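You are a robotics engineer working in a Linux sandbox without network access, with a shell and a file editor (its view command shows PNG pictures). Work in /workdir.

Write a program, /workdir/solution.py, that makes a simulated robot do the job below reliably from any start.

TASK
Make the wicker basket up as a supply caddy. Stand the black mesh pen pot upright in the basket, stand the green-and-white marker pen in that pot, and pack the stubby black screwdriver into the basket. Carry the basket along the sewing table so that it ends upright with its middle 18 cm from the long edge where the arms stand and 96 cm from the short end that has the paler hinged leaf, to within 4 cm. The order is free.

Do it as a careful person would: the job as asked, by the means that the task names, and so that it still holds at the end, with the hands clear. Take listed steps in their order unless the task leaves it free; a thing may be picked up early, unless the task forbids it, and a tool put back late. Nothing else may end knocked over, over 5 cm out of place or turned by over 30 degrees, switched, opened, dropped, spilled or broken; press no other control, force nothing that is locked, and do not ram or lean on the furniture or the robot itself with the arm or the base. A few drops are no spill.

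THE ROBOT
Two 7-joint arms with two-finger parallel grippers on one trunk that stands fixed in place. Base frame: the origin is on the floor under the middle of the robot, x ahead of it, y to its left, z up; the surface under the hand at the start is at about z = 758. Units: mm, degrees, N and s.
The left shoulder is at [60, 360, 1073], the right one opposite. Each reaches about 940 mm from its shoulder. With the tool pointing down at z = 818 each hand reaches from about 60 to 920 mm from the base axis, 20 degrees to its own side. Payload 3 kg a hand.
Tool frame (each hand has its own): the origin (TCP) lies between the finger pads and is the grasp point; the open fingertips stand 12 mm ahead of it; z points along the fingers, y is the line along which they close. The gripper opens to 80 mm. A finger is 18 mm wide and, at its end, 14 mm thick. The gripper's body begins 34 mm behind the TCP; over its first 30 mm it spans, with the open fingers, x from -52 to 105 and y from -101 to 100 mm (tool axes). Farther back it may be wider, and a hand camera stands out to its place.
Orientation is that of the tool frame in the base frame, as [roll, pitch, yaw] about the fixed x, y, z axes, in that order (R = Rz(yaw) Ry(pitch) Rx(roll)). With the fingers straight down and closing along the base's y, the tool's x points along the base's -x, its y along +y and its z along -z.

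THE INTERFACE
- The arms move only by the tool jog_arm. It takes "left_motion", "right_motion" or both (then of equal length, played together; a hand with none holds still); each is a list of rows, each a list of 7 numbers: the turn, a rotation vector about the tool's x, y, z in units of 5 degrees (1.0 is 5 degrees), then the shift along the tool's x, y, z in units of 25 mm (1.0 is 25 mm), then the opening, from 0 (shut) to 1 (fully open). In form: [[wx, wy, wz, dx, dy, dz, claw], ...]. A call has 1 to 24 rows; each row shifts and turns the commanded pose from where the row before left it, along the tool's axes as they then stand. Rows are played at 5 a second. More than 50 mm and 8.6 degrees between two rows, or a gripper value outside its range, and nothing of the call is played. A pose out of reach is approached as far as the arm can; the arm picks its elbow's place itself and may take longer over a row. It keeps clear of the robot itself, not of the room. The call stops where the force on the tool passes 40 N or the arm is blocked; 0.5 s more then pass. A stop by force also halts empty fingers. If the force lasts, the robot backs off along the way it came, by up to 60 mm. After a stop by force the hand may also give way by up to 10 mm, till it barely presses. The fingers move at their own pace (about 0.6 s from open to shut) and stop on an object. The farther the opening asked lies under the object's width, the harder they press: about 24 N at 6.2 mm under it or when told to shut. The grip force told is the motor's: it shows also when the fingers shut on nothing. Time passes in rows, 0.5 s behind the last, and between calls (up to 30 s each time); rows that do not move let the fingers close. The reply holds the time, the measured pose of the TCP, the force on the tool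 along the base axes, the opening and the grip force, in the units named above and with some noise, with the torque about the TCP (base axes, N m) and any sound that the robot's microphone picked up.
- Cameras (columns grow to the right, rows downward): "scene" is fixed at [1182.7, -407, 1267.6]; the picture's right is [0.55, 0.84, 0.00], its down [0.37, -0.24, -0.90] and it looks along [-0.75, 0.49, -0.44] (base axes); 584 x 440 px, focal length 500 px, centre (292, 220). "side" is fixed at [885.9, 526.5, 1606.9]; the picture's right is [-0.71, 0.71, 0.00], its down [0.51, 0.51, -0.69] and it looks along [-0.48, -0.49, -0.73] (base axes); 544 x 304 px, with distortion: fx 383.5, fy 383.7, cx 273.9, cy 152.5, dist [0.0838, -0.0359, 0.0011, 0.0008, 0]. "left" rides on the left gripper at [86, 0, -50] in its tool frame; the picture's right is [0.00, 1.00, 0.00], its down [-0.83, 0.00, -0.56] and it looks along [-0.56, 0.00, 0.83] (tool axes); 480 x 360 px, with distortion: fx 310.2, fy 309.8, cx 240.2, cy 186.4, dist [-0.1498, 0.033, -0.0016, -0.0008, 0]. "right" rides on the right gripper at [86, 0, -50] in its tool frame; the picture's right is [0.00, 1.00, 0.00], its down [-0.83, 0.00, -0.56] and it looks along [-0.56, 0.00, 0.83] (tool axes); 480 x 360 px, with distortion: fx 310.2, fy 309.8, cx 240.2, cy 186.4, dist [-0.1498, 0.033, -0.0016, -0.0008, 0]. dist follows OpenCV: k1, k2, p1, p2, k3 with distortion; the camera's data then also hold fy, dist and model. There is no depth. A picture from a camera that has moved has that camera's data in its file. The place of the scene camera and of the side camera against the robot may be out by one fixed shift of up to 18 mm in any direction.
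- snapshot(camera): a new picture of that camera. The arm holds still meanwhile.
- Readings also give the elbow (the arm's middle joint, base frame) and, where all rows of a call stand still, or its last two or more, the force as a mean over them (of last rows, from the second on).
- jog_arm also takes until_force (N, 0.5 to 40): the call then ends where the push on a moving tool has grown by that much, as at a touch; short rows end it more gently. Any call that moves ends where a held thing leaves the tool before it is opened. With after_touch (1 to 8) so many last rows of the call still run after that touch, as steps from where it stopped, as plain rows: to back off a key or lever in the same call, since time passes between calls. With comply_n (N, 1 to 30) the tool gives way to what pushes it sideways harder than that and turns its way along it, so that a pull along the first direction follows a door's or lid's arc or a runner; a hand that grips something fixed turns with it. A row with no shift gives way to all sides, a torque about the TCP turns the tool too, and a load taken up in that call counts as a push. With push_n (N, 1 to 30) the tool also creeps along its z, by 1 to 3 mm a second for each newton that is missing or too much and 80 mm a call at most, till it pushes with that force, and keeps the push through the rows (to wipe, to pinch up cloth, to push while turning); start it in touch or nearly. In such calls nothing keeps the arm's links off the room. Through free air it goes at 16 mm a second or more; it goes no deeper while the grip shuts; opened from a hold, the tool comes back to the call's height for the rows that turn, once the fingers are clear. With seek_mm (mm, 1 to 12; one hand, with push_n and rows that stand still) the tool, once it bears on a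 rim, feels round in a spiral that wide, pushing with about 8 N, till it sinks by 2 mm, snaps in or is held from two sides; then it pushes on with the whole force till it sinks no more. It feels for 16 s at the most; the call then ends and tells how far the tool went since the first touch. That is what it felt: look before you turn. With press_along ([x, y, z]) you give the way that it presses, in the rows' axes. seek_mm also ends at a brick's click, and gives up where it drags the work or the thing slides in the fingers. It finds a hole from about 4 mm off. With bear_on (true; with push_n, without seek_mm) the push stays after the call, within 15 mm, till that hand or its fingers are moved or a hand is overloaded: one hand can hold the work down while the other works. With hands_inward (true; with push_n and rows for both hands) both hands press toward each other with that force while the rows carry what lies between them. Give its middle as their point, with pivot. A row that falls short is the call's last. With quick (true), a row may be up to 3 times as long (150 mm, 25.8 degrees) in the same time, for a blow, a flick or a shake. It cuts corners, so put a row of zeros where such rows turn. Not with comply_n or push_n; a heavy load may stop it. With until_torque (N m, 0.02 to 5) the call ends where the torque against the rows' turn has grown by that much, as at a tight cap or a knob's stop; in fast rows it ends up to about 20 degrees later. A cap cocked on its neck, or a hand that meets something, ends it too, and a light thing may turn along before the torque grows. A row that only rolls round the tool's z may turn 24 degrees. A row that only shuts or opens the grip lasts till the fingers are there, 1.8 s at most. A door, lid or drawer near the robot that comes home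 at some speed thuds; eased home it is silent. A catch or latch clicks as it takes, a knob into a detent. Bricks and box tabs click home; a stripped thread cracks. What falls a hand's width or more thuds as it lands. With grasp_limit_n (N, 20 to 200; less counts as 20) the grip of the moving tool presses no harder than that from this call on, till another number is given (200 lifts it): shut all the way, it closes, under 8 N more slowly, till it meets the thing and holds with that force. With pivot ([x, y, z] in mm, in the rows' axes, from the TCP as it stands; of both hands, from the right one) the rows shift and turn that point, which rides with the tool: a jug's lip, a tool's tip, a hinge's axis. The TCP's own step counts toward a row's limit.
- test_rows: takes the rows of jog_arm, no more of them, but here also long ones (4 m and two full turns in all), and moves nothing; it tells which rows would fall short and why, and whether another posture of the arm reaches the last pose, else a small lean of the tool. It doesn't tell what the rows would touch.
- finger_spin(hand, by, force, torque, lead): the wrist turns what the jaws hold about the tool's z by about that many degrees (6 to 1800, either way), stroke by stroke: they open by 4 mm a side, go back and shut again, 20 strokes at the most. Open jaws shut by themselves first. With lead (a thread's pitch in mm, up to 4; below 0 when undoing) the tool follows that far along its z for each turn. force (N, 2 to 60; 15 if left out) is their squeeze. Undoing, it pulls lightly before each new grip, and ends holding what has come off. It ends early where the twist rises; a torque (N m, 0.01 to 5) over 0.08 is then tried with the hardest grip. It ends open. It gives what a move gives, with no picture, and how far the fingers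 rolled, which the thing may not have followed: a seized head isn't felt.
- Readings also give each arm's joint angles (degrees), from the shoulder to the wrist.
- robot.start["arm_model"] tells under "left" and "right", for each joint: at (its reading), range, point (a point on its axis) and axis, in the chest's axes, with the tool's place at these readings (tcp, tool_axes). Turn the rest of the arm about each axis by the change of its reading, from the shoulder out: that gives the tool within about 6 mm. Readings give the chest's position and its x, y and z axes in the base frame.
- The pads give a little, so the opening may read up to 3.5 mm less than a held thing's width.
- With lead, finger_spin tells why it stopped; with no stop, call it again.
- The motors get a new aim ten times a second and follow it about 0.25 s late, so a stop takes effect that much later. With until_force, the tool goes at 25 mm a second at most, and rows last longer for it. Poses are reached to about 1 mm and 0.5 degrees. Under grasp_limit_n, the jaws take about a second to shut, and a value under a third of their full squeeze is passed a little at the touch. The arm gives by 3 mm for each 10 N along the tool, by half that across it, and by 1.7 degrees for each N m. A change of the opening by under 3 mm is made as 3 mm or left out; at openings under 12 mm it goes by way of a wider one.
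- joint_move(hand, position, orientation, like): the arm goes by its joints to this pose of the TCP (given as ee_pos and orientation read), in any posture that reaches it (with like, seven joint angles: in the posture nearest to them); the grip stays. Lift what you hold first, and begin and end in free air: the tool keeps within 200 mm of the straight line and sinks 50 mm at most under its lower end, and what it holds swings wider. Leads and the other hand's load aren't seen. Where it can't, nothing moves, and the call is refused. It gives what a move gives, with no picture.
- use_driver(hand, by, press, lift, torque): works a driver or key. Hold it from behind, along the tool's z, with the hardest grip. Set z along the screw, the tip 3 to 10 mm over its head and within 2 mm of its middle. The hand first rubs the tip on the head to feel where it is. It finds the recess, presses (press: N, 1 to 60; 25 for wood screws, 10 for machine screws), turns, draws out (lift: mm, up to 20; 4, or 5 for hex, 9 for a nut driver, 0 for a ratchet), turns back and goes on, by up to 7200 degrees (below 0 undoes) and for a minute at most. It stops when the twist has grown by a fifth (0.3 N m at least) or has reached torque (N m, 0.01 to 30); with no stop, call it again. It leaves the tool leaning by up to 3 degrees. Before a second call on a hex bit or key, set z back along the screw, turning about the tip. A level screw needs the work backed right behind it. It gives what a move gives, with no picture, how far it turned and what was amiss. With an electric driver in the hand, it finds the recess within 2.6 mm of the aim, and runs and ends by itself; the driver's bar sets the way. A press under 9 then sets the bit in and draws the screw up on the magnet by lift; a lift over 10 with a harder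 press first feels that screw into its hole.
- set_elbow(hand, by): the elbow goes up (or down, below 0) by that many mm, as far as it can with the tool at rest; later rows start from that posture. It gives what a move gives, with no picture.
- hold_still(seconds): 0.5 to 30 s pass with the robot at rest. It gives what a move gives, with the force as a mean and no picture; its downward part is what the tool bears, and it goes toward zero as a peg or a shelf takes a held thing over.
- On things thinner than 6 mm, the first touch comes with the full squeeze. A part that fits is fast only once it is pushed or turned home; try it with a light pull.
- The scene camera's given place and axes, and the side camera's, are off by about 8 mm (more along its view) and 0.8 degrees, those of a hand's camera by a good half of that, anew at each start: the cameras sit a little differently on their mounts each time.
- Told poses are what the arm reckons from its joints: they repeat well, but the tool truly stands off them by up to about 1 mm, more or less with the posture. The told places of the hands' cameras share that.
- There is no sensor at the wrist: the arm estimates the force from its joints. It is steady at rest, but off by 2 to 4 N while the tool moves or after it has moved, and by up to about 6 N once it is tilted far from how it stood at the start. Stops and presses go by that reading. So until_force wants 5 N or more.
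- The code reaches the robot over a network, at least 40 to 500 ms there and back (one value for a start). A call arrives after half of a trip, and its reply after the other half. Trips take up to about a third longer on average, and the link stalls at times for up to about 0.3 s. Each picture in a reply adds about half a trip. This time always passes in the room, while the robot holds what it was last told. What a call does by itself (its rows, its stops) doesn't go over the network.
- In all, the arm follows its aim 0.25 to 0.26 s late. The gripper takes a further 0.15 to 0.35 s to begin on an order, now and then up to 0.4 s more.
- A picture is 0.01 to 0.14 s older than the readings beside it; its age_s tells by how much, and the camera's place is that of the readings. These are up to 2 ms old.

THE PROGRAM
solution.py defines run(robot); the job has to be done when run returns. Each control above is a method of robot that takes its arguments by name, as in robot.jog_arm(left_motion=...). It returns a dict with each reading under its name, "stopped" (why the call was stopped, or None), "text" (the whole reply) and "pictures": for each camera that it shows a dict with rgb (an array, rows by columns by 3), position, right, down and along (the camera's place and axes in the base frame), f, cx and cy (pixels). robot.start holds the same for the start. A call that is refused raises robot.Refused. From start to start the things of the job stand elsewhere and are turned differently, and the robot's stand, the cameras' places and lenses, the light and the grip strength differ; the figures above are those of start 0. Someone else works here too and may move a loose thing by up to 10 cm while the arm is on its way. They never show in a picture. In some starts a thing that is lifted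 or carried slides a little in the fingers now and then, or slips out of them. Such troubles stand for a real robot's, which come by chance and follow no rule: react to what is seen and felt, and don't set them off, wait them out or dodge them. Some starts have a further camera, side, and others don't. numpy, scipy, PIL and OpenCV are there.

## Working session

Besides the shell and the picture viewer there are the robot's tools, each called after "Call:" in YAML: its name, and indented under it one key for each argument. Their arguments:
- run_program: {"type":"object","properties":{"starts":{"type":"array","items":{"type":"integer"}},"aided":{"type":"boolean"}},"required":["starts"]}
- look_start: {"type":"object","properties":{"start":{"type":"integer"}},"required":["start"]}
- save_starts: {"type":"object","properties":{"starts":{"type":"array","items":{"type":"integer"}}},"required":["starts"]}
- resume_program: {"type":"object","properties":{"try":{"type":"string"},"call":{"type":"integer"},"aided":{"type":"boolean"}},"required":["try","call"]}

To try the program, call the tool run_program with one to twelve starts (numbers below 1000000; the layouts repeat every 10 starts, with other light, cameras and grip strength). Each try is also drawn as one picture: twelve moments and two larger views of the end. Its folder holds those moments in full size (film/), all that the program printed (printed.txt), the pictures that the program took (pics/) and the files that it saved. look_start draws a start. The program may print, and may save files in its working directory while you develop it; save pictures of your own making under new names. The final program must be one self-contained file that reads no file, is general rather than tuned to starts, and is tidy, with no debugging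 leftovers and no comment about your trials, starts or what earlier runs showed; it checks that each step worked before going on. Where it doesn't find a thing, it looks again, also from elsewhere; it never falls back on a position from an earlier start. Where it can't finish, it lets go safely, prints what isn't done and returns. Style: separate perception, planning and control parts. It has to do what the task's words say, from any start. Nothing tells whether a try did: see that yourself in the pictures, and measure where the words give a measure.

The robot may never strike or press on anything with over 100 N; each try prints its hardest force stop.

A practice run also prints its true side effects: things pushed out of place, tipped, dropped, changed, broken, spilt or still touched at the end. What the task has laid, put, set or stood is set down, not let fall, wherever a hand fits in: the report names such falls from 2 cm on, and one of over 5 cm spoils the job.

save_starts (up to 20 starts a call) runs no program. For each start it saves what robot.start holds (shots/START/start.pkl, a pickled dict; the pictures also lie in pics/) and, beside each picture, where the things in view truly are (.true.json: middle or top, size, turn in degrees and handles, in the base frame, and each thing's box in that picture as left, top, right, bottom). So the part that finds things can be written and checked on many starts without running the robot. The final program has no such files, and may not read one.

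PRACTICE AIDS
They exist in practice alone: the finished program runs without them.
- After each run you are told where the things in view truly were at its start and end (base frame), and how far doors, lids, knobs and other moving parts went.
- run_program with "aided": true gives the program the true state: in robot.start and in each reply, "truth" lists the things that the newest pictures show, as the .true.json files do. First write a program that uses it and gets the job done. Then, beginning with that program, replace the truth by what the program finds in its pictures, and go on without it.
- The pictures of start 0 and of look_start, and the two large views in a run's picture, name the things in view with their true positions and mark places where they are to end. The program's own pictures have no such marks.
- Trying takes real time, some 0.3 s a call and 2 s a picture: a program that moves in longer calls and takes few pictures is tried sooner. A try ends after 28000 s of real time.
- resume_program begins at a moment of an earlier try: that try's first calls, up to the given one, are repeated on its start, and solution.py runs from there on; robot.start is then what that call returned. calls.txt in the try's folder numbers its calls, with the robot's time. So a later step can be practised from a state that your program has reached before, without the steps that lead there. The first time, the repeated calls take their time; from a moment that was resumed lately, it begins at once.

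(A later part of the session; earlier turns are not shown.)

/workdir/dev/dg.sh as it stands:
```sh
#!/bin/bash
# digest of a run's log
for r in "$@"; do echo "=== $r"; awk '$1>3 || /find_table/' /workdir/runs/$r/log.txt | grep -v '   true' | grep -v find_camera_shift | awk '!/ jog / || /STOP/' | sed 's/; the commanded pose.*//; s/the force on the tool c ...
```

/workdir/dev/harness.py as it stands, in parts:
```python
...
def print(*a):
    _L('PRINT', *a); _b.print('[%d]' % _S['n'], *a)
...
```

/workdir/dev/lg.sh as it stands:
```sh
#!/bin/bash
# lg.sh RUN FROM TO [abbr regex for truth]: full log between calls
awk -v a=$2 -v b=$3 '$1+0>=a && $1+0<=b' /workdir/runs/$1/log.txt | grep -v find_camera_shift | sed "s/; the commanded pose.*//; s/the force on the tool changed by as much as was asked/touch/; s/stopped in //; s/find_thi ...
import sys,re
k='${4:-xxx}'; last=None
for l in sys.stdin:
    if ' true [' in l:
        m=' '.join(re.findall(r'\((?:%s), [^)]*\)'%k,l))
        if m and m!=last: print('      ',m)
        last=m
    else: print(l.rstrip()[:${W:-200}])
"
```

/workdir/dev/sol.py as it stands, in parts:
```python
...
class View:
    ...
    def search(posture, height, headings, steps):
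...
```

Call:
run_program:
  starts: [20,21,22,23,24,25]
  aided: true

```text
start 20: the program ran to its end; ended at 311 s after 159 calls; force stops 0; side effects: none; picture: runs/021_start20/film.png
truly, at the start (base frame, mm): pen pot middle [518.0, 365.0, 807.0], turned 29.0 degrees; basket top [660.0, 100.0, 766.0], turned -90.0 degrees; marker pen middle [718.0, -133.0, 767.0], turned 12.0 degrees; stubby screwdriver middle [683.0, -239.0, 774.0], turned -87.0 degrees; finished-work basket middle [660.0, 100.0, 808.0], turned -90.0 degrees; table front top [660.0, -60.0, 758.0], turned -90.0 degrees; mobile phone middle [835.0, -315.0, 762.0], turned -86.0 degrees
truly, at the end (base frame, mm): pen pot middle [650.0, -124.0, 815.0], turned 59.0 degrees; basket top [656.0, -177.0, 766.0], turned -89.0 degrees; marker pen middle [639.0, -273.0, 775.0], turned 30.0 degrees; stubby screwdriver middle [678.0, -208.0, 782.0], turned 3.0 degrees; finished-work basket middle [656.0, -177.0, 808.0], turned -89.0 degrees; table front top [660.0, -60.0, 758.0], turned -90.0 degrees
truly, parts that move: foot pressure screw turns from -180 (shut) to 180 (open) degrees: 0 at the start, 0 to 0 on the way, 0 at the end; winder spindle turns from 0 (shut) to 360 (open) degrees: 0 at the start, 0 to 0 on the way, 0 at the end; needle bar slides from -3 (shut) to 29 (open) mm: 7.7 at the start, 7.7 to 7.7 on the way, 7.7 at the end; stitch length lever turns from 30 (shut) to -28 (open) degrees: 22 at the start, 22 to 22 on the way, 22 at the end; middle table drawer slides from 0 (shut) to 240 (open) mm: 0 at the start, 0 to 0 on the way, 0 at the end; hand crank turns from 0 (shut) to 360 (open) degrees: -0 at the start, -0 to -0 on the way, -0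 at the end; hand wheel turns from 0 (shut) to 360 (open) degrees: -0 at the start, -0 to -0 on the way, -0 at the end; bobbin winder lever turns from 0 (shut) to 50 (open) degrees: 0 at the start, 0 to 0 on the way, 0 at the end
[92] CHAOS drop marker left row 9 of 16
[94] Setback: the marker has left the left hand.
[98] Setback: no hand fits at the marker.
[101] Setback: no hand fits at the marker.
[121] CHAOS drop basket left row 20 of 37
[124] Setback: the basket has left the left hand.
[159] Not done: stand the marker in the pot.

start 21: the program ran to its end; ended at 212 s after 101 calls; force stops 0; side effects: pen pot was dropped, not set down; screwdriver was dropped, not set down; pen pot was let fall 11 cm into its place; stubby screwdriver was let fall 11 cm into its place; picture: runs/021_start21/film.png
truly, at the start (base frame, mm): pen pot middle [546.0, 476.0, 807.0], turned 116.0 degrees; basket top [639.0, 8.0, 766.0], turned -81.0 degrees; marker pen middle [589.0, -487.0, 767.0], turned -105.0 degrees; stubby screwdriver middle [834.0, -305.0, 774.0], turned -66.0 degrees; finished-work basket middle [639.0, 8.0, 808.0], turned -81.0 degrees; table front top [660.0, -160.0, 758.0], turned -90.0 degrees
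truly, at the end (base frame, mm): pen pot middle [624.0, -161.0, 815.0], turned 95.0 degrees; basket top [652.0, -256.0, 766.0], turned -90.0 degrees; marker pen middle [616.0, -145.0, 837.0], turned -67.0 degrees; stubby screwdriver middle [689.0, -340.0, 775.0], turned 5.0 degrees; finished-work basket middle [652.0, -256.0, 808.0], turned -90.0 degrees; table front top [660.0, -160.0, 758.0], turned -90.0 degrees
truly, parts that move: winder spindle turns from 0 (shut) to 360 (open) degrees: 0 at the start, 0 to 0 on the way, 0 at the end; foot pressure screw turns from -180 (shut) to 180 (open) degrees: 0 at the start, 0 to 0 on the way, 0 at the end; thread take-up lever slides from -35 (shut) to 12 (open) mm: -0 at the start, -0 to -0 on the way, -0 at the end; hand crank turns from 0 (shut) to 360 (open) degrees: -0 at the start, -0 to -0 on the way, -0 at the end; hand wheel turns from 0 (shut) to 360 (open) degrees: -0 at the start, -0 to -0 on the way, -0 at the end; bobbin winder lever turns from 0 (shut) to 50 (open) degrees: 0 at the start, 0 to 0 on the way, 0 at the end; needle bar slides from -3 (shut) to 29 (open) mm: 7.7 at the start, 7.7 to 7.7 on the way, 7.7 at the end; presser foot slides from 0 (shut) to 10 (open) mm: 1 at the start, 1 to 1 on the way, 1 at the end
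[20] CHAOS drop screwdriver right row 13 of 18
[22] Setback: the screwdriver has left the right hand.
[39] CHAOS drop pen pot left row 16 of 22
[41] Setback: the pen pot has left the left hand.
[101] Done: the caddy is made up and stands at its place.

start 22: the program ran to its end; ended at 785 s after 372 calls; force stops 0; side effects: none; picture: runs/021_start22/film.png
truly, at the start (base frame, mm): pen pot middle [536.0, 446.0, 807.0], turned 126.0 degrees; basket top [644.0, 21.0, 766.0], turned 3.0 degrees; marker pen middle [535.0, -372.0, 767.0], turned -114.0 degrees; stubby screwdriver middle [606.0, -485.0, 774.0], turned -159.0 degrees; finished-work basket middle [644.0, 21.0, 808.0], turned 3.0 degrees; table front top [610.0, -110.0, 758.0], turned -90.0 degrees; mobile phone middle [785.0, -365.0, 762.0], turned -86.0 degrees; middle table drawer middle [561.0, -450.0, 666.0], slid to 0.0 (shut 0.0, open 240.0); cut ankara piece middle [813.0, -507.0, 758.0], its own corners [[712.0, -432.0, 758.0], [713.0, -580.0, 758.0], [910.0, -579.0, 758.0], [909.0, -431.0, 759.0]], 100% lying open; hand crank middle [1000.0, -248.0, 956.0], turned to -0.0 degrees (shut 0.0, open 360.0)
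truly, at the end (base frame, mm): pen pot middle [550.0, 252.0, 807.0], turned -45.0 degrees; basket top [644.0, 21.0, 766.0], turned 3.0 degrees; marker pen middle [535.0, -372.0, 767.0], turned -114.0 degrees; stubby screwdriver middle [624.0, -2.0, 782.0], turned -87.0 degrees; finished-work basket middle [644.0, 21.0, 808.0], turned 3.0 degrees; table front top [610.0, -110.0, 758.0], turned -90.0 degrees
truly, parts that move: middle table drawer slides from 0 (shut) to 240 (open) mm: 0 at the start, 0 to 0 on the way, 0 at the end; hand crank turns from 0 (shut) to 360 (open) degrees: -0 at the start, -0 to -0 on the way, -0 at the end; winder spindle turns from 0 (shut) to 360 (open) degrees: 0 at the start, 0 to 0 on the way, 0 at the end; foot pressure screw turns from -180 (shut) to 180 (open) degrees: 0 at the start, 0 to 0 on the way, 0 at the end; stitch length lever turns from 30 (shut) to -28 (open) degrees: 22 at the start, 22 to 22 on the way, 22 at the end; right table drawer slides from 0 (shut) to 240 (open) mm: 0 at the start, 0 to 0 on the way, 0 at the end; needle bar slides from -3 (shut) to 29 (open) mm: 7.7 at the start, 7.7 to 7.7 on the way, 7.7 at the end; hand wheel turns from 0 (shut) to 360 (open) degrees: -0 at the start, -0 to -0 on the way, -0 at the end
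 Setback: a move was stopped: stopped in row 9 (left hand): the force on the tool changed by as much as was asked; the commanded pose now lies on the row's line, as far along as the tool got.
[278] Setback: a move was stopped: stopped in row 9 (left hand): the force on the tool changed by as much as was asked; the commanded pose now lies on the row's line, as far along as the tool got.
[287] Setback: a move was stopped: stopped in row 8 (left hand): the force on the tool changed by as much as was asked; the commanded pose now lies on the row's line, as far along as the tool got.
[295] Setback: a move was stopped: stopped in row 9 (left hand): the force on the tool changed by as much as was asked; the commanded pose now lies on the row's line, as far along as the tool got.
[303] Setback: a move was stopped: stopped in row 9 (left hand): the force on the tool changed by as much as was asked; the commanded pose now lies on the row's line, as far along as the tool got.
[311] Setback: a move was stopped: stopped in row 8 (left hand): the force on the tool changed by as much as was asked; the commanded pose now lies on the row's line, as far along as the tool got.
[319] Setback: a move was stopped: stopped in row 8 (left hand): the force on the tool changed by as much as was asked; the commanded pose now lies on the row's line, as far along as the tool got.
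[329] Setback: a move was stopped: stopped in row 9 (left hand): the force on the tool changed by as much as was asked; the commanded pose now lies on the row's line, as far along as the tool got.
[338] Setback: a move was stopped: stopped in row 8 (left hand): the force on the tool changed by as much as was asked; the commanded pose now lies on the row's line, as far along as the tool got.
[347] Setback: a move was stopped: stopped in row 8 (left hand): the force on the tool changed by as much as was asked; the commanded pose now lies on the row's line, as far along as the tool got.
[357] Setback: a move was stopped: stopped in row 9 (left hand): the force on the tool changed by as much as was asked; the commanded pose now lies on the row's line, as far along as the tool got.
[368] Setback: a move was stopped: stopped in row 8 (left hand): the force on the tool changed by as much as was asked; the commanded pose now lies on the row's line, as far along as the tool got.
[372] Not done: stand the pen pot in the basket.
[372] Not done: stand the marker in the pot.
[372] Not done: carry the basket to its place.

start 23: the program ran to its end; ended at 355 s after 179 calls; force stops 0; side effects: screwdriver was dropped, not set down; stubby screwdriver was let fall 12 cm into its place; picture: runs/021_start23/film.png
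truly, at the start (base frame, mm): pen pot middle [668.0, 373.0, 807.0], turned 105.0 degrees; basket top [660.0, 116.0, 766.0], turned -91.0 degrees; marker pen middle [839.0, -207.0, 767.0], turned -159.0 degrees; stubby screwdriver middle [550.0, -163.0, 774.0], turned -25.0 degrees; finished-work basket middle [660.0, 116.0, 808.0], turned -91.0 degrees; table front top [660.0, -110.0, 758.0], turned -90.0 degrees
truly, at the end (base frame, mm): pen pot middle [652.0, -205.0, 815.0], turned 101.0 degrees; basket top [654.0, -207.0, 766.0], turned -90.0 degrees; marker pen middle [649.0, -193.0, 834.0], turned -75.0 degrees; stubby screwdriver middle [640.0, -291.0, 782.0], turned -7.0 degrees; finished-work basket middle [654.0, -207.0, 808.0], turned -90.0 degrees; table front top [660.0, -110.0, 758.0], turned -90.0 degrees
truly, parts that move: foot pressure screw turns from -180 (shut) to 180 (open) degrees: 0 at the start, 0 to 0 on the way, 0 at the end; stitch length lever turns from 30 (shut) to -28 (open) degrees: 22 at the start, 22 to 22 on the way, 22 at the end; winder spindle turns from 0 (shut) to 360 (open) degrees: 0 at the start, 0 to 0 on the way, 0 at the end; table leaf turns from 0 (shut) to 119 (open) degrees: -0 at the start, -0 to -0 on the way, -0 at the end; slide plate slides from 0 (shut) to 52 (open) mm: 0 at the start, 0 to 0 on the way, 0 at the end; presser foot slides from 0 (shut) to 10 (open) mm: 1 at the start, 1 to 1 on the way, 1 at the end; needle bar slides from -3 (shut) to 29 (open) mm: 7.7 at the start, 7.7 to 7.7 on the way, 7.7 at the end; presser foot lever turns from 0 (shut) to 80 (open) degrees: -0 at the start, -0 to -0 on the way, -0 at the end
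[20] CHAOS drop screwdriver right row 9 of 14
[22] Setback: the screwdriver has left the right hand.
[39] CHAOS drop pen pot left row 5 of 14
[41] Setback: the pen pot has left the left hand.
[73] Setback: the pen pot has left the left hand.
[117] Setback: the marker has left the right hand.
[179] Done: the caddy is made up and stands at its place.

start 24: the program ran to its end; ended at 568 s after 330 calls; force stops 0; side effects: pen pot tipped; picture: runs/021_start24/film.png
truly, at the start (base frame, mm): pen pot middle [693.0, 449.0, 807.0], turned -60.0 degrees; basket top [660.0, 50.0, 766.0], turned -90.0 degrees; marker pen middle [658.0, -384.0, 767.0], turned -142.0 degrees; stubby screwdriver middle [766.0, -176.0, 774.0], turned 19.0 degrees; finished-work basket middle [660.0, 50.0, 808.0], turned -90.0 degrees; table front top [660.0, -110.0, 758.0], turned -90.0 degrees; mobile phone middle [835.0, -365.0, 762.0], turned -86.0 degrees; winder spindle middle [1038.0, -108.0, 950.0], turned to 0.0 degrees (shut 0.0, open 360.0); hand crank middle [1050.0, -248.0, 956.0], turned to -0.0 degrees (shut 0.0, open 360.0)
truly, at the end (base frame, mm): pen pot middle [636.0, 420.0, 797.0], turned 120.0 degrees; basket top [586.0, 132.0, 766.0], turned -92.0 degrees; marker pen middle [658.0, -384.0, 767.0], turned -142.0 degrees; stubby screwdriver middle [603.0, 107.0, 782.0], turned -4.0 degrees; finished-work basket middle [586.0, 132.0, 808.0], turned -92.0 degrees; table front top [660.0, -110.0, 758.0], turned -90.0 degrees
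truly, parts that move: winder spindle turns from 0 (shut) to 360 (open) degrees: 0 at the start, 0 to 0 on the way, 0 at the end; hand crank turns from 0 (shut) to 360 (open) degrees: -0 at the start, -0 to -0 on the way, -0 at the end; thread take-up lever slides from -35 (shut) to 12 (open) mm: -0 at the start, -0 to -0 on the way, -0 at the end; foot pressure screw turns from -180 (shut) to 180 (open) degrees: 0 at the start, 0 to 0 on the way, 0 at the end; presser foot slides from 0 (shut) to 10 (open) mm: 1 at the start, 1 to 1 on the way, 1 at the end; stitch length lever turns from 30 (shut) to -28 (open) degrees: 22 at the start, 22 to 22 on the way, 22 at the end; hand wheel turns from 0 (shut) to 360 (open) degrees: -0 at the start, -0 to -0 on the way, -0 at the end; bobbin winder lever turns from 0 (shut) to 50 (open) degrees: 0 at the start, 0 to 0 on the way, 0 at the end
[44] Setback: the screwdriver has left the right hand.
[86] Setback: the pen pot has left the left hand.
[277] Setback: something is in the way of the basket or of the hands at its rim.
[283] Setback: something is in the way of the basket or of the hands at its rim.
[289] Setback: something is in the way of the basket or of the hands at its rim.
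[295] Setback: something is in the way of the basket or of the hands at its rim.
[301] Setback: something is in the way of the basket or of the hands at its rim.
[307] Setback: something is in the way of the basket or of the hands at its rim.
[313] Setback: something is in the way of the basket or of the hands at its rim.
[319] Setback: something is in the way of the basket or of the hands at its rim.
[325] Setback: something is in the way of the basket or of the hands at its rim.
[330] Not done: stand the pen pot in the basket.
[330] Not done: stand the marker in the pot.
[330] Not done: carry the basket to its place.

start 25: the program ran to its end; ended at 327 s after 180 calls; force stops 0; side effects: none; picture: runs/021_start25/film.png
truly, at the start (base frame, mm): pen pot middle [579.0, 404.0, 807.0], turned 75.0 degrees; basket top [647.0, 167.0, 766.0], turned 88.0 degrees; marker pen middle [596.0, -359.0, 767.0], turned -7.0 degrees; stubby screwdriver middle [829.0, -216.0, 774.0], turned 103.0 degrees; finished-work basket middle [647.0, 167.0, 808.0], turned 88.0 degrees; table front top [660.0, -110.0, 758.0], turned -90.0 degrees
truly, at the end (base frame, mm): pen pot middle [651.0, -164.0, 815.0], turned 106.0 degrees; basket top [649.0, -222.0, 766.0], turned 90.0 degrees; marker pen middle [722.0, -272.0, 775.0], turned 85.0 degrees; stubby screwdriver middle [625.0, -252.0, 782.0], turned 179.0 degrees; finished-work basket middle [649.0, -222.0, 808.0], turned 90.0 degrees; table front top [660.0, -110.0, 758.0], turned -90.0 degrees
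truly, parts that move: thread take-up lever slides from -35 (shut) to 12 (open) mm: -0 at the start, -0 to -0 on the way, -0 at the end; foot pressure screw turns from -180 (shut) to 180 (open) degrees: 0 at the start, 0 to 0 on the way, 0 at the end; needle bar slides from -3 (shut) to 29 (open) mm: 7.7 at the start, 7.7 to 7.7 on the way, 7.7 at the end; hand crank turns from 0 (shut) to 360 (open) degrees: -0 at the start, -0 to -0 on the way, -0 at the end; winder spindle turns from 0 (shut) to 360 (open) degrees: 0 at the start, 0 to 0 on the way, 0 at the end; hand wheel turns from 0 (shut) to 360 (open) degrees: -0 at the start, -0 to -0 on the way, -0 at the end; bobbin winder lever turns from 0 (shut) to 50 (open) degrees: 0 at the start, 0 to 0 on the way, 0 at the end; stitch length lever turns from 30 (shut) to -28 (open) degrees: 22 at the start, 22 to 22 on the way, 22 at the end
[21] Setback: the screwdriver is not where it was.
[108] CHAOS drop marker right row 24 of 29
[111] Setback: the marker has left the right hand.
[117] Setback: no hand fits at the marker.
[120] Setback: no hand fits at the marker.
[139] CHAOS drop basket left row 20 of 47
[142] Setback: the basket has left the left hand.
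[180] Not done: stand the marker in the pot.
```

```bash
cd /workdir; W=210 dev/dg.sh 021_start22 | sed -n 18,75p
```

```text
 32 80.8 >> look_at [648.2 17.5 758. ] 
 32 80.8 >> rest left
 36 87.7 v10 basket score 0.84 at [648.2 17.8 758. ] hd 4 el 0 ERR [ 4.2 -3.2] 1 (tilt 0) 0.2s
 36 87.7 v10 screwdriver score 0.88 at [626.2 20.5 782. ] hd -86 el 0 ERR [ 4.2 -3.5 0. ] 1 (tilt 0) 0.1s
 36 87.7 >> put_in pen pot 
 36 87.7 >> watch right
 38 91.9 >> pick_up pen pot 
 42 96.4 v11 pen pot score 0.82 at [537.2 445.6 807. ] hd 0 el 90 ERR [ 1.2 -0.4 0. ] 0 (tilt 0) 0.1s
 44 100.6 v12 pen pot score 0.67 at [488.7 407.6 807. ] hd 0 el 90 ERR [0.7 1.6 0. ] 0 (tilt 0) 0.2s
 44 100.6 PRINT Setback: the pen pot has been moved.
 44 100.6 >> review
 44 100.6 >> put_in pen pot 
 44 100.6 >> watch right
 44 100.6 >> pick_up pen pot 
 48 104.9 v13 pen pot score 0.83 at [489.2 406.1 807. ] hd 0 el 90 ERR [1.2 0.1 0. ] 0 (tilt 0) 0.2s
 50 108.7 v14 pen pot score 0.73 at [486.7 407.1 807. ] hd 0 el 90 ERR [-1.3 1.1 0. ] 0 (tilt 0) 0.2s
 55 116.7 PRINT CHAOS drop pen pot left row 15 of 21
 57 124.1 PRINT Setback: a move was stopped: the held thing left the tool.
 58 125.4 >> review
 58 125.4 >> rest left
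 59 130.0 >> locate basket
 59 130.0 >> look_at [648.2 17.8 758. ] 
 62 133.4 v15 basket score 0.85 at [648.7 17.8 758. ] hd 4 el 0 ERR [ 4.7 -3.2] 1 (tilt 0) 0.1s
 62 133.4 >> put_down left
 64 136.5 >> set_down [633.9 539.5 838.3 180. 0.1 0. ]
 65 139.2 jog left 9 uf [634.2, 539.8, 866.8] [179.9, -0.2, 179.8] F [0.5, 0.6, -2.9] o 2.3 q7 -16.0 STOP row 9 (left hand): touch
 65 139.2 PRINT Setback: a move was stopped: row 9 (left hand): touch
 66 142.1 >> review
 66 142.1 >> rest left
 67 143.6 >> locate basket
 67 143.6 >> look_at [648.7 17.8 758. ] 
 70 145.2 v16 basket score 0.84 at [648.2 17.3 758. ] hd 4 el 0 ERR [ 4.2 -3.7] 1 (tilt 0) 0.1s
 70 145.2 >> put_down left
 72 148.7 >> set_down [592.5 389.9 838.3 180. 0.1 0. ]
 73 151.2 jog left 8 uf [593.6, 389.5, 865.8] [-179.9, 0.0, -180.0] F [0.7, 0.5, -1.6] o 2.3 q7 -0.6 STOP row 8 (left hand): touch
 73 151.2 PRINT Setback: a move was stopped: row 8 (left hand): touch
 74 154.2 >> review
 74 154.2 >> rest left
 75 156.3 >> locate basket
 75 156.3 >> look_at [648.2 17.3 758. ] 
 78 157.8 v17 basket score 0.84 at [648.5 17.3 758. ] hd 3 el 0 ERR [ 4.5 -3.7] 0 (tilt 0) 0.1s
 78 157.8 >> put_down left
 80 161.5 >> set_down [554.8 640.3 838.3 180. 0.1 0. ]
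 81 164.2 jog left 9 uf [554.4, 640.5, 865.9] [-180.0, -0.1, -180.0] F [2.0, -0.4, -0.6] o 2.3 q7 -30.7 STOP row 9 (left hand): touch
 81 164.2 PRINT Setback: a move was stopped: row 9 (left hand): touch
 82 167.1 >> review
 82 167.1 >> rest left
 83 169.7 >> locate basket
 83 169.7 >> look_at [648.5 17.3 758. ] 
 86 171.3 v18 basket score 0.83 at [648.5 17. 758. ] hd 3 el 0 ERR [ 4.5 -4. ] -0 (tilt 0) 0.1s
 86 171.3 >> put_down left
 88 174.6 >> set_down [534.3 485. 838.3 210. 0.1 0. ]
 89 177.1 jog left 9 uf [534.9, 484.9, 865.6] [179.7, 0.0, -150.1] F [1.4, -1.0, 1.3] o 2.3 q7 15.5 STOP row 9 (left hand): touch
 89 177.1 PRINT Setback: a move was stopped: row 9 (left hand): touch
 90 180.0 >> review
 90 180.0 >> rest left
 91 182.4 >> locate basket
 91 182.4 >> look_at [648.5 17. 758. ] 
```

```bash
cd /workdir; W=170 dev/dg.sh 021_start24 | awk '$1>70 && $1<200' | grep -v '>> look_at\|>> locate\|>> review' | head -80
```

```text
 72 157.4 v18 basket score 0.93 at [643.5 171.7 758. ] hd 89 el 0 ERR [-2.5 -3.3] -0 (tilt 0) 0.2s
 72 157.4 v18 screwdriver score 0.82 at [633.3 142.9 782. ] hd -1 el 0 ERR [-2.7 -3.1 0. ] 3 (tilt 22) 0.2s
 72 157.4 >> put_in pen pot 
 72 157.4 >> watch right
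 74 162.8 >> pick_up pen pot 
 78 168.2 v19 pen pot score 0.80 at [693.5 448.5 807. ] hd 0 el 90 ERR [ 0.5 -0.5 0. ] 0 (tilt 0) 0.2s
 80 172.1 v20 pen pot score 0.65 at [692. 450.5 807. ] hd 0 el 90 ERR [-1. 1.5 0. ] 0 (tilt 0) 0.2s
 86 182.8 jog left 13 [688.2, 463.0, 978.8] [179.9, -0.2, 179.6] F [-3.1, -0.5, 0.4] o 0.0 q7 -12.2 STOP row 4 (left hand): the held thing left the tool
 86 182.8 SOUND heard thud
 86 182.8 PRINT Setback: the pen pot has left the left hand.
 90 187.8 v21 basket score 0.90 at [644.7 171.5 758. ] hd 88 el 0 ERR [-1.3 -3.5] -1 (tilt 0) 0.2s
 90 187.8 v21 pen pot score 0.49 at [783.1 356.6 798. ] hd -48 el 0 ERR [8.1 7.6 0. ] 0 (tilt 90) 0.5s
 90 187.8 >> bring_within_reach pen pot
 90 187.8 >> carry [584.7 131.5 758. ]
 97 199.2 rim_in_place True 0.1s
100 204.6 rim_in_place True 0.1s
105 219.4 jog left 19 uf [589.5, 284.9, 840.4] [-171.6, -0.3, 178.6] F [-0.6, 2.1, -0.1] o 7.9 q7 -8.9 STOP row 18 (left hand): touch
105 219.4 jog right 19 uf [579.5, -21.8, 840.2] [171.6, 0.1, 178.6] F [-0.2, -1.3, -0.9] o 7.9 q7 18.6 STOP row 18 (left hand): touch
108 224.7 >> rest right
112 232.2 v26 basket score 0.78 at [583.1 128.6 758. ] hd 88 el 0 ERR [-2.9 -3.4] 0 (tilt 0) 0.1s
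112 232.2 v26 screwdriver score 0.66 at [573.8 107.4 782. ] hd -6 el 0 ERR [-3.2 -1.6 0. ] -2 (tilt 0) 0.1s
112 232.2 >> bring_within_reach pen pot
112 232.2 >> pick_up pen pot 
116 237.3 v27 pen pot score 0.55 at [772.7 348.6 798. ] hd -43 el 0 ERR [-2.3 -0.4 0. ] 0 (tilt 90) 1.1s
118 242.5 v28 pen pot score 0.64 at [772.2 349.1 798. ] hd -43 el 0 ERR [-2.8 0.1 0. ] 0 (tilt 90) 1.2s
122 252.1 >> put_down left
124 255.9 >> set_down [656.6 408. 807.8 60. -0.2 0. ]
126 260.9 jog left 13 uf [657.2, 407.9, 810.1] [-179.9, -0.1, 60.0] F [-0.2, -0.2, -0.1] o 76.9 q7 -114.5 STOP row 9 (left hand): touch
132 268.4 v29 pen pot score 0.45 at [645.7 401.3 798. ] hd 64 el 0 ERR [-7.3 2.3 1. ] 0 (tilt 91) 0.7s
135 271.8 v30 pen pot score 0.61 at [653.7 401.6 798. ] hd -121 el 0 ERR [0.7 2.6 1. ] 0 (tilt 91) 0.8s
135 271.8 >> bring_within_reach pen pot
135 271.8 >> pick_up pen pot 
140 281.3 v31 pen pot score 0.68 at [653.7 399.4 798. ] hd -120 el 0 ERR [0.7 0.4 1. ] 0 (tilt 91) 1.1s
142 286.1 v32 pen pot score 0.67 at [652.2 399.1 798. ] hd -119 el 0 ERR [-0.8 0.1 1. ] 0 (tilt 91) 1.7s
146 296.8 >> put_down left
148 299.5 >> set_down [641.8 423.5 807.6 210. -0.1 0. ]
150 304.7 jog left 13 uf [642.2, 423.5, 807.7] [180.0, 0.3, -149.9] F [-0.7, 1.6, 2.5] o 76.9 q7 22.7 STOP row 10 (left hand): touch
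156 312.7 v33 pen pot score 0.37 at [637.2 414.6 798. ] hd 24 el 0 ERR [ 1.2 -6.4 1. ] 0 (tilt 90) 0.7s
159 316.5 v34 pen pot score 0.65 at [636.7 421. 798. ] hd -151 el 0 ERR [0.7 0. 1. ] 0 (tilt 90) 1.1s
159 316.5 >> bring_within_reach pen pot
159 316.5 >> pick_up pen pot 
163 320.6 v35 pen pot score 0.59 at [637.4 421.9 798. ] hd -153 el 0 ERR [1.4 0.9 1. ] 0 (tilt 90) 1.3s
165 325.7 v36 pen pot score 0.58 at [635.7 423.5 798. ] hd -151 el 0 ERR [-0.3 2.5 1. ] 0 (tilt 90) 1.4s
169 335.6 >> put_down left
171 337.9 >> set_down [641.5 423.3 808.4 210. 0.1 0. ]
173 343.2 jog left 14 uf [642.0, 423.2, 808.4] [-180.0, -0.1, -149.8] F [-0.7, 1.3, 1.0] o 77.2 q7 21.9 STOP row 11 (left hand): touch
179 351.4 v37 pen pot score 0.36 at [637.9 409.1 798. ] hd 24 el 0 ERR [ 1.9 -9.9 1. ] 0 (tilt 90) 0.7s
182 355.3 v38 pen pot score 0.64 at [636. 418.2 798. ] hd -149 el 0 ERR [-0. -0.8 1. ] 0 (tilt 90) 1.4s
182 355.3 >> bring_within_reach pen pot
182 355.3 >> pick_up pen pot 
186 359.9 v39 pen pot score 0.60 at [636.4 418.1 798. ] hd -150 el 0 ERR [ 0.4 -0.9 1. ] 0 (tilt 90) 1.4s
188 365.0 v40 pen pot score 0.59 at [636.4 420. 798. ] hd -151 el 0 ERR [0.4 1. 1. ] 0 (tilt 90) 1.5s
192 374.9 >> put_down left
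194 377.3 >> set_down [641.9 423.4 808.2 210. 0. 0. ]
196 382.6 jog left 13 uf [642.2, 423.1, 808.1] [179.9, 0.0, -150.0] F [0.8, 1.4, -0.8] o 77.5 q7 21.8 STOP row 10 (left hand): touch
```

```bash
cd /workdir; dev/lg.sh 021_start22 50 66 'pen' | cut -c1-260 | head -40; W=200 dev/lg.sh 021_start24 156 166 'pen' | head -40
```

```text
 50 108.7 v14 pen pot score 0.73 at [486.7 407.1 807. ] hd 0 el 90 ERR [-1.3 1.1 0. ] 0 (tilt 0) 0.2s
 51 112.2 jog left 11 uf [486.5, 445.4, 838.1] [179.9, -0.1, 180.0] F [-0.7, -0.3, -0.1] o 40.0 q7 -11.0
       (pen, [488. 406. 807.], 126.0, 0)
 52 113.5 jog left 1 [486.4, 445.4, 838.3] [-180.0, -0.1, 179.9] F [-0.5, -0.5, -0.6] o 5.2 q7 -11.3
       (pen, [486. 408. 807.], 123.0, 0)
 53 115.2 jog left 5 uf [486.9, 445.8, 862.6] [179.8, -0.1, 180.0] F [2.3, 1.6, -2.0] o 4.9 q7 -10.9
       (pen, [486. 409. 831.], 124.0, 1)
 54 116.7 jog left 4 [486.0, 445.1, 948.5] [-179.8, 0.1, -179.5] F [0.3, -1.7, -0.1] o 4.9 q7 -11.1
       (pen, [486. 408. 917.], 124.0, 0)
 55 116.7 PRINT CHAOS drop pen pot left row 15 of 21
 56 123.0 jog left 21 [652.1, 116.3, 967.2] [-179.9, -0.1, -155.0] F [0.5, 1.1, -2.6] o 2.3 q7 51.3
       (pen, [670. 86. 907.], 160.0, 4)
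 57 124.1 jog left 1 [652.1, 116.3, 967.2] [-179.9, -0.1, -155.0] F [0.4, 1.1, -2.7] o 2.3 q7 51.3
 57 124.1 PRINT Setback: a move was stopped: the held thing left the tool.
 58 125.4 jog left 3 [652.5, 116.2, 993.1] [-179.9, -0.1, -155.0] F [1.3, -0.6, -5.0] o 2.3 q7 50.9
       (pen, [670. 86. 933.], 160.0, 4)
 58 125.4 >> review
 58 125.4 >> rest left
 59 130.0 jog left 19 [618.9, 500.0, 1000.2] [180.0, 0.0, -179.6] F [3.5, -0.1, -3.0] o 2.3 q7 -13.6
       (pen, [622. 465. 940.], 135.0, 4)
 59 130.0 >> locate basket
 59 130.0 >> look_at [648.2 17.8 758. ]
 61 133.4 jog right 12 [619.9, 46.6, 1094.7] [179.8, -26.0, -45.1] F [0.1, -1.0, -0.1] o 80.0 q7 -79.2
 62 133.4 v15 basket score 0.85 at [648.7 17.8 758. ] hd 4 el 0 ERR [ 4.7 -3.2] 1 (tilt 0) 0.1s
 62 133.4 >> put_down left
 64 136.5 jog left 7 [634.3, 539.1, 898.5] [179.9, -0.1, 179.8] F [1.9, 0.4, -1.7] o 2.3 q7 -16.1
       (pen, [637. 504. 838.], 135.0, 5)
 64 136.5 >> set_down [633.9 539.5 838.3 180. 0.1 0. ]
 65 139.2 jog left 9 uf [634.2, 539.8, 866.8] [179.9, -0.2, 179.8] F [0.5, 0.6, -2.9] o 2.3 q7 -16.0 STOP row 9 (left hand): touch
       (pen, [635. 503. 808.], 135.0, 1)
 65 139.2 PRINT Setback: a move was stopped: row 9 (left hand): touch
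 66 142.1 jog left 11 [634.5, 540.3, 993.4] [179.9, -0.1, 179.8] F [3.2, 1.2, -2.1] o 2.3 q7 -16.8
       (pen, [635. 505. 933.], 135.0, 2)
 66 142.1 >> review
 66 142.1 >> rest left
156 312.7 v33 pen pot score 0.37 at [637.2 414.6 798. ] hd 24 el 0 ERR [ 1.2 -6.4 1. ] 0 (tilt 90) 0.7s
156 312.7 >> look_at [637.2 414.6 798. ]
158 316.5 jog left 9 [607.8, 401.0, 968.4] [179.8, 0.1, -155.6] F [-0.7, 3.0, -0.3] o 79.9 q7 20.2
       (pen, [636. 421. 797.], 118.0, 90)
159 316.5 v34 pen pot score 0.65 at [636.7 421. 798. ] hd -151 el 0 ERR [0.7 0. 1. ] 0 (tilt 90) 1.1s
159 316.5 >> bring_within_reach pen pot
159 316.5 >> pick_up pen pot
161 319.7 jog left 4 [643.1, 425.1, 917.9] [-179.9, -0.2, -151.1] F [-3.2, 0.8, -0.3] o 79.9 q7 21.5
162 320.6 jog left 1 [643.0, 424.7, 918.2] [-179.9, -0.1, -151.1] F [-3.1, 1.5, -0.7] o 79.9 q7 21.5
163 320.6 v35 pen pot score 0.59 at [637.4 421.9 798. ] hd -153 el 0 ERR [1.4 0.9 1. ] 0 (tilt 90) 1.3s
164 325.7 jog left 13 uf [644.7, 425.3, 857.2] [-179.9, -0.1, -153.1] F [1.1, 0.7, -0.7] o 79.9 q7 19.2
165 325.7 v36 pen pot score 0.58 at [635.7 423.5 798. ] hd -151 el 0 ERR [-0.3 2.5 1. ] 0 (tilt 90) 1.4s
166 330.4 jog left 11 uf [641.6, 426.6, 808.0] [-179.9, -0.2, -151.6] F [0.0, 0.6, 1.4] o 79.9 q7 20.1
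       (pen, [635. 423. 797.], 120.0, 90)
```

View /workdir/runs/021_start22/film.png

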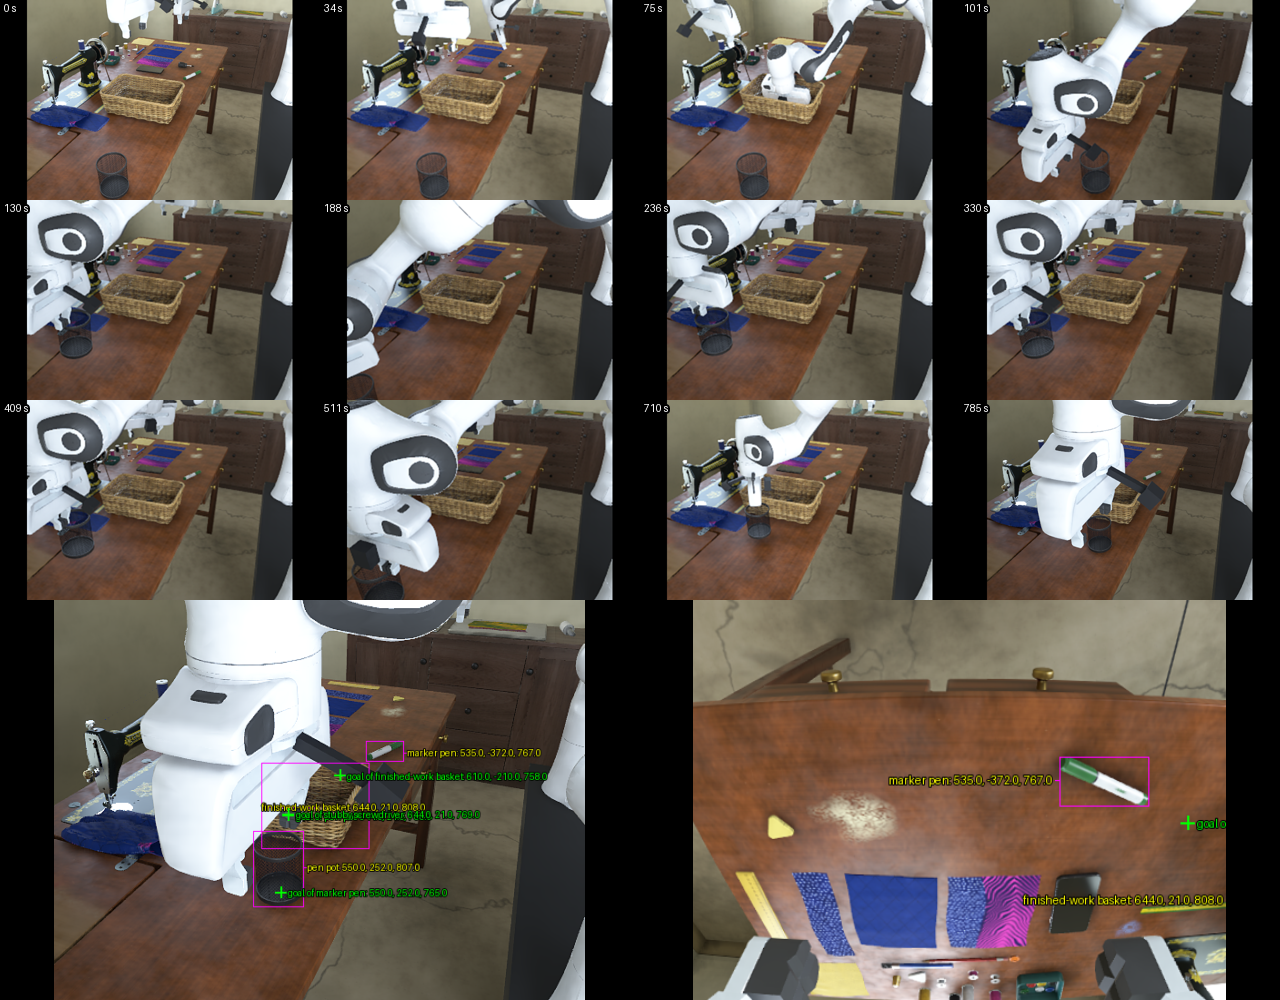

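```bash
cd /workdir; for r in runs/*/; do f=$r/log.txt; [ -f $f ] || continue; grep -q "left the tool\|has left" $f || continue; python3 - $f <<'E'
import sys,re
L=open(sys.argv[1]).read().splitlines()
last=None;chaos=False;kind=None
for i,l in enumerate(L):
    p=l.split()
    if len(p)<3 or not p[0].isdigit(): continue
    if '>> pick_up' in l: kind=p[4]
    if '>> carry' in l: kind='basket'
    if 'CHAOS' in l: chaos=True
    if 'has left the' in l:
        if not chaos:
            prev=[x for x in L[max(0,i-14):i] if ' jog ' in x][-3:]
            print(sys.argv[1][5:17],kind,' | '.join(' '.join(x.split()[1:5])+' '+re.search(r'\[[^]]*\]',x).group(0)+(' '+re.search(r'row \d+',x).group(0) if 'STOP' in x else '') for x in prev))
        chaos=False
E
done; tail -22 runs/021_start22/log.txt | cut -c1-170
```

```text
007_start1// screwdriver 39.6 jog left 15 [594.9, 271.4, 1094.6] | 40.3 jog left 1 [595.0, 271.9, 1094.8] | 42.8 jog right 16 [736.6, -156.9, 904.1] row 8
007_start1// screwdriver 128.0 jog left 19 [557.6, 384.2, 1094.8] | 128.7 jog left 1 [557.7, 384.0, 1094.7] | 132.0 jog right 24 [671.0, -53.8, 901.8] row 13
009_start2// screwdriver 44.5 jog right 5 [625.9, -476.4, 799.7] | 46.3 jog right 5 [627.2, -475.1, 900.0] | 49.0 jog right 23 [625.2, -347.4, 902.1] row 7
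011_start15/ screwdriver 55.5 jog right 20 [644.3, 141.4, 908.5] | 58.5 jog right 6 [643.8, 141.9, 884.1] | 60.0 jog right 16 [643.8, 142.1, 882.6] row 1
011_start15/ marker 168.8 jog right 16 [654.1, 180.5, 977.3] row 3 | 170.0 jog right 2 [653.5, 181.2, 993.4] | 176.2 jog right 24 [661.5, -149.9, 870.3] row 24
011_start15/ basket 290.4 jog right 7 [638.9, 12.6, 876.7] | 293.6 jog left 24 [652.3, 273.4, 878.1] row 11 | 293.6 jog right 24 [641.3, -36.0, 878.5] row 11
011_start16/ screwdriver 74.6 jog right 8 [607.7, -448.3, 796.8] | 76.2 jog right 14 [607.8, -448.2, 794.2] row 4 | 77.9 jog right 17 [607.3, -447.6, 848.6] row 5
011_start16/ pen 154.7 jog left 1 [537.0, 458.5, 838.3] | 156.8 jog left 5 [537.4, 459.0, 862.5] | 158.4 jog left 4 [536.3, 459.4, 947.9]
011_start19/ marker 158.0 jog right 1 [540.2, -276.3, 776.3] | 159.6 jog right 5 [540.5, -276.3, 800.3] | 160.7 jog right 5 [540.2, -276.0, 861.8] row 4
011_start19/ marker 177.4 jog right 1 [545.6, -259.8, 775.9] | 179.0 jog right 5 [545.3, -259.4, 800.1] | 180.4 jog right 5 [545.4, -259.2, 881.5] row 5
015_start16/ pen 305.3 jog left 6 [558.2, 595.8, 862.8] | 307.0 jog left 4 [557.4, 595.5, 947.9] | 310.6 jog left 20 [604.0, 375.5, 960.7] row 11
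017_start21/ marker 135.4 jog right 1 [603.6, -444.0, 775.8] | 137.1 jog right 5 [602.9, -443.4, 800.5] | 138.6 jog right 5 [603.1, -443.7, 889.2] row 5
017_start21/ marker 155.2 jog right 1 [618.0, -399.8, 776.2] | 156.9 jog right 5 [617.2, -399.9, 800.3] | 158.3 jog right 5 [617.2, -398.7, 883.2] row 5
017_start23/ screwdriver 45.5 jog right 1 [529.8, -153.5, 774.9] | 47.3 jog right 5 [530.0, -155.0, 800.4] | 48.8 jog right 5 [530.0, -154.2, 876.2] row 4
017_start23/ marker 165.1 jog right 1 [793.2, -224.1, 775.5] | 167.1 jog right 6 [793.6, -223.4, 800.6] | 168.7 jog right 5 [792.9, -223.6, 890.8] row 5
017_start23/ marker 185.6 jog right 11 [796.4, -218.6, 775.1] | 187.1 jog right 1 [796.4, -218.3, 775.3] | 189.1 jog right 6 [797.0, -218.7, 800.6] row 6
017_start28/ screwdriver 60.3 jog right 1 [861.3, -307.6, 774.7] | 62.2 jog right 6 [860.0, -306.8, 800.5] | 63.5 jog right 5 [860.0, -307.6, 861.5] row 4
017_start28/ screwdriver 84.2 jog right 5 [860.0, -314.1, 799.1] | 85.9 jog right 5 [860.9, -314.4, 900.1] | 89.8 jog right 17 [673.3, -48.4, 908.5] row 15
018_start36/ screwdriver 43.3 jog right 5 [635.3, -455.0, 899.0] | 49.0 jog right 24 [616.1, -126.6, 905.3] | 50.3 jog right 15 [613.6, -75.9, 905.9] row 4
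018_start36/ screwdriver 162.5 jog right 1 [747.1, -28.4, 773.9] | 164.3 jog right 6 [747.8, -26.8, 799.0] | 166.2 jog right 5 [747.1, -27.0, 899.3] row 5
018_start39/ pen 294.0 jog left 5 [654.4, 98.4, 870.2] | 295.7 jog left 4 [653.8, 98.4, 956.3] | 300.8 jog left 19 [658.6, 389.5, 946.7] row 17
018_start39/ pen 334.1 jog left 6 [778.9, 456.5, 837.1] | 335.8 jog left 4 [777.8, 456.0, 921.4] | 340.6 jog left 19 [675.2, 493.9, 894.8] row 16
018_start39/ pen 364.1 jog left 6 [682.4, 475.0, 862.7] | 365.8 jog left 4 [682.1, 475.8, 948.0] | 369.3 jog left 18 [641.8, 249.7, 961.1] row 11
018_start39/ pen 405.9 jog left 1 [815.0, 299.5, 812.1] | 407.8 jog left 5 [814.9, 299.9, 836.5] | 409.7 jog left 4 [814.9, 299.2, 922.5] row 4
019_start30/ screwdriver 47.0 jog right 5 [683.1, -217.0, 899.5] | 50.7 jog right 15 [655.2, 72.5, 908.3] row 15 | 52.9 jog right 8 [655.0, 73.1, 993.3]
019_start31/ screwdriver 44.9 jog right 6 [826.3, -284.2, 800.3] | 46.6 jog right 5 [825.6, -285.3, 899.7] | 50.9 jog right 18 [629.8, 31.0, 908.4] row 18
019_start31/ marker 117.1 jog right 11 [598.3, -442.1, 775.2] | 118.3 jog right 1 [598.3, -442.1, 775.3] | 119.8 jog right 6 [599.0, -441.5, 797.5] row 6
021_start23/ pen 140.2 jog left 5 [626.4, 415.1, 813.7] | 141.7 jog left 4 [628.2, 490.3, 851.4] | 144.2 jog left 21 [629.9, 504.1, 866.5] row 7
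021_start23/ marker 218.4 jog right 6 [793.0, -223.8, 800.9] | 220.2 jog right 5 [793.2, -224.0, 899.8] | 224.4 jog right 24 [734.9, -62.8, 966.7] row 13
021_start24/ screwdriver 106.3 jog right 1 [745.4, -186.0, 775.7] | 108.1 jog right 5 [746.0, -188.0, 799.5] | 109.1 jog right 3 [746.7, -185.5, 805.5] row 1
021_start24/ pen 179.1 jog left 6 [691.6, 488.1, 862.4] | 180.6 jog left 4 [692.6, 488.7, 948.1] | 182.8 jog left 13 [688.2, 463.0, 978.8] row 4
364 765.1    true [('bas', '[644.  21. 808.]', '3.0', '0'), ('pen', '[623. 464. 945.]', '135.0', '2'), ('mar', '[ 535. -372.  767.]', '-114.0', '0'), ('scr', '[622.  24. 
366 770.8  jog left 24  [559.8, 246.9, 910.5] [-180.0, -0.1, 20.8] F [1.6, 0.7, -0.3] o 2.3 q7 -143.5 
366 770.8    true [('bas', '[644.  21. 808.]', '3.0', '0'), ('pen', '[546. 280. 852.]', '-24.0', '2'), ('mar', '[ 535. -372.  767.]', '-114.0', '0'), ('scr', '[622.  24. 
367 772.4  jog left 4  [552.6, 213.2, 898.0] [179.9, -0.1, 0.2] F [2.8, 0.1, -0.5] o 2.3 q7 -159.0 
367 772.4    true [('bas', '[644.  21. 808.]', '3.0', '0'), ('pen', '[551. 249. 839.]', '-45.0', '2'), ('mar', '[ 535. -372.  767.]', '-114.0', '0'), ('scr', '[622.  24. 
367 772.4 >> set_down [552.3 213.6 838.3   0.    0.1   0. ]
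368 774.8  jog left 8 uf [552.0, 213.9, 864.5] [-179.7, 0.1, -0.2] F [1.8, -0.4, 1.5] o 2.3 q7 -156.8 STOP stopped in row 8 (left hand): the force on the tool changed by 
368 774.8    true [('bas', '[644.  21. 808.]', '3.0', '0'), ('pen', '[551. 252. 807.]', '-45.0', '0'), ('mar', '[ 535. -372.  767.]', '-114.0', '0'), ('scr', '[622.  24. 
368 774.8 PRINT Setback: a move was stopped: stopped in row 8 (left hand): the force on the tool changed by as much as was asked; the commanded pose now lies on the row's
369 776.1  jog left 24 uf [551.7, 214.1, 864.5] [-179.7, 0.0, -0.2] F [2.8, -0.6, 2.1] o 2.3 q7 -156.8 STOP stopped in row 3 (left hand): the force on the tool changed by
369 776.1    true [('bas', '[644.  21. 808.]', '3.0', '0'), ('pen', '[551. 252. 807.]', '-45.0', '0'), ('mar', '[ 535. -372.  767.]', '-114.0', '0'), ('scr', '[622.  24. 
370 777.6  jog left 1  [551.7, 214.2, 864.5] [-179.7, 0.0, -0.2] F [2.7, -0.4, 2.2] o 80.0 q7 -156.8 
370 777.6    true [('bas', '[644.  21. 808.]', '3.0', '0'), ('pen', '[550. 252. 807.]', '-45.0', '0'), ('mar', '[ 535. -372.  767.]', '-114.0', '0'), ('scr', '[622.  24. 
370 777.6 >> rest left
371 783.2  jog left 24  [416.9, 520.2, 1071.8] [-179.9, 0.1, 159.5] F [3.1, -1.0, -2.0] o 80.0 q7 -48.0 
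371 783.2    true [('bas', '[644.  21. 808.]', '3.0', '0'), ('pen', '[550. 252. 807.]', '-45.0', '0'), ('mar', '[ 535. -372.  767.]', '-114.0', '0'), ('scr', '[622.  24. 
372 784.7  jog left 4  [398.7, 560.6, 1099.3] [-179.8, 0.3, -179.9] F [2.7, -2.9, -1.8] o 80.0 q7 -33.6 
372 784.7    true [('bas', '[644.  21. 808.]', '3.0', '0'), ('pen', '[550. 252. 807.]', '-45.0', '0'), ('mar', '[ 535. -372.  767.]', '-114.0', '0'), ('scr', '[622.  24. 
372 784.7 >> rest right
372 784.7 PRINT Not done: stand the pen pot in the basket.
372 784.7 PRINT Not done: stand the marker in the pot.
372 784.7 PRINT Not done: carry the basket to its place.
```

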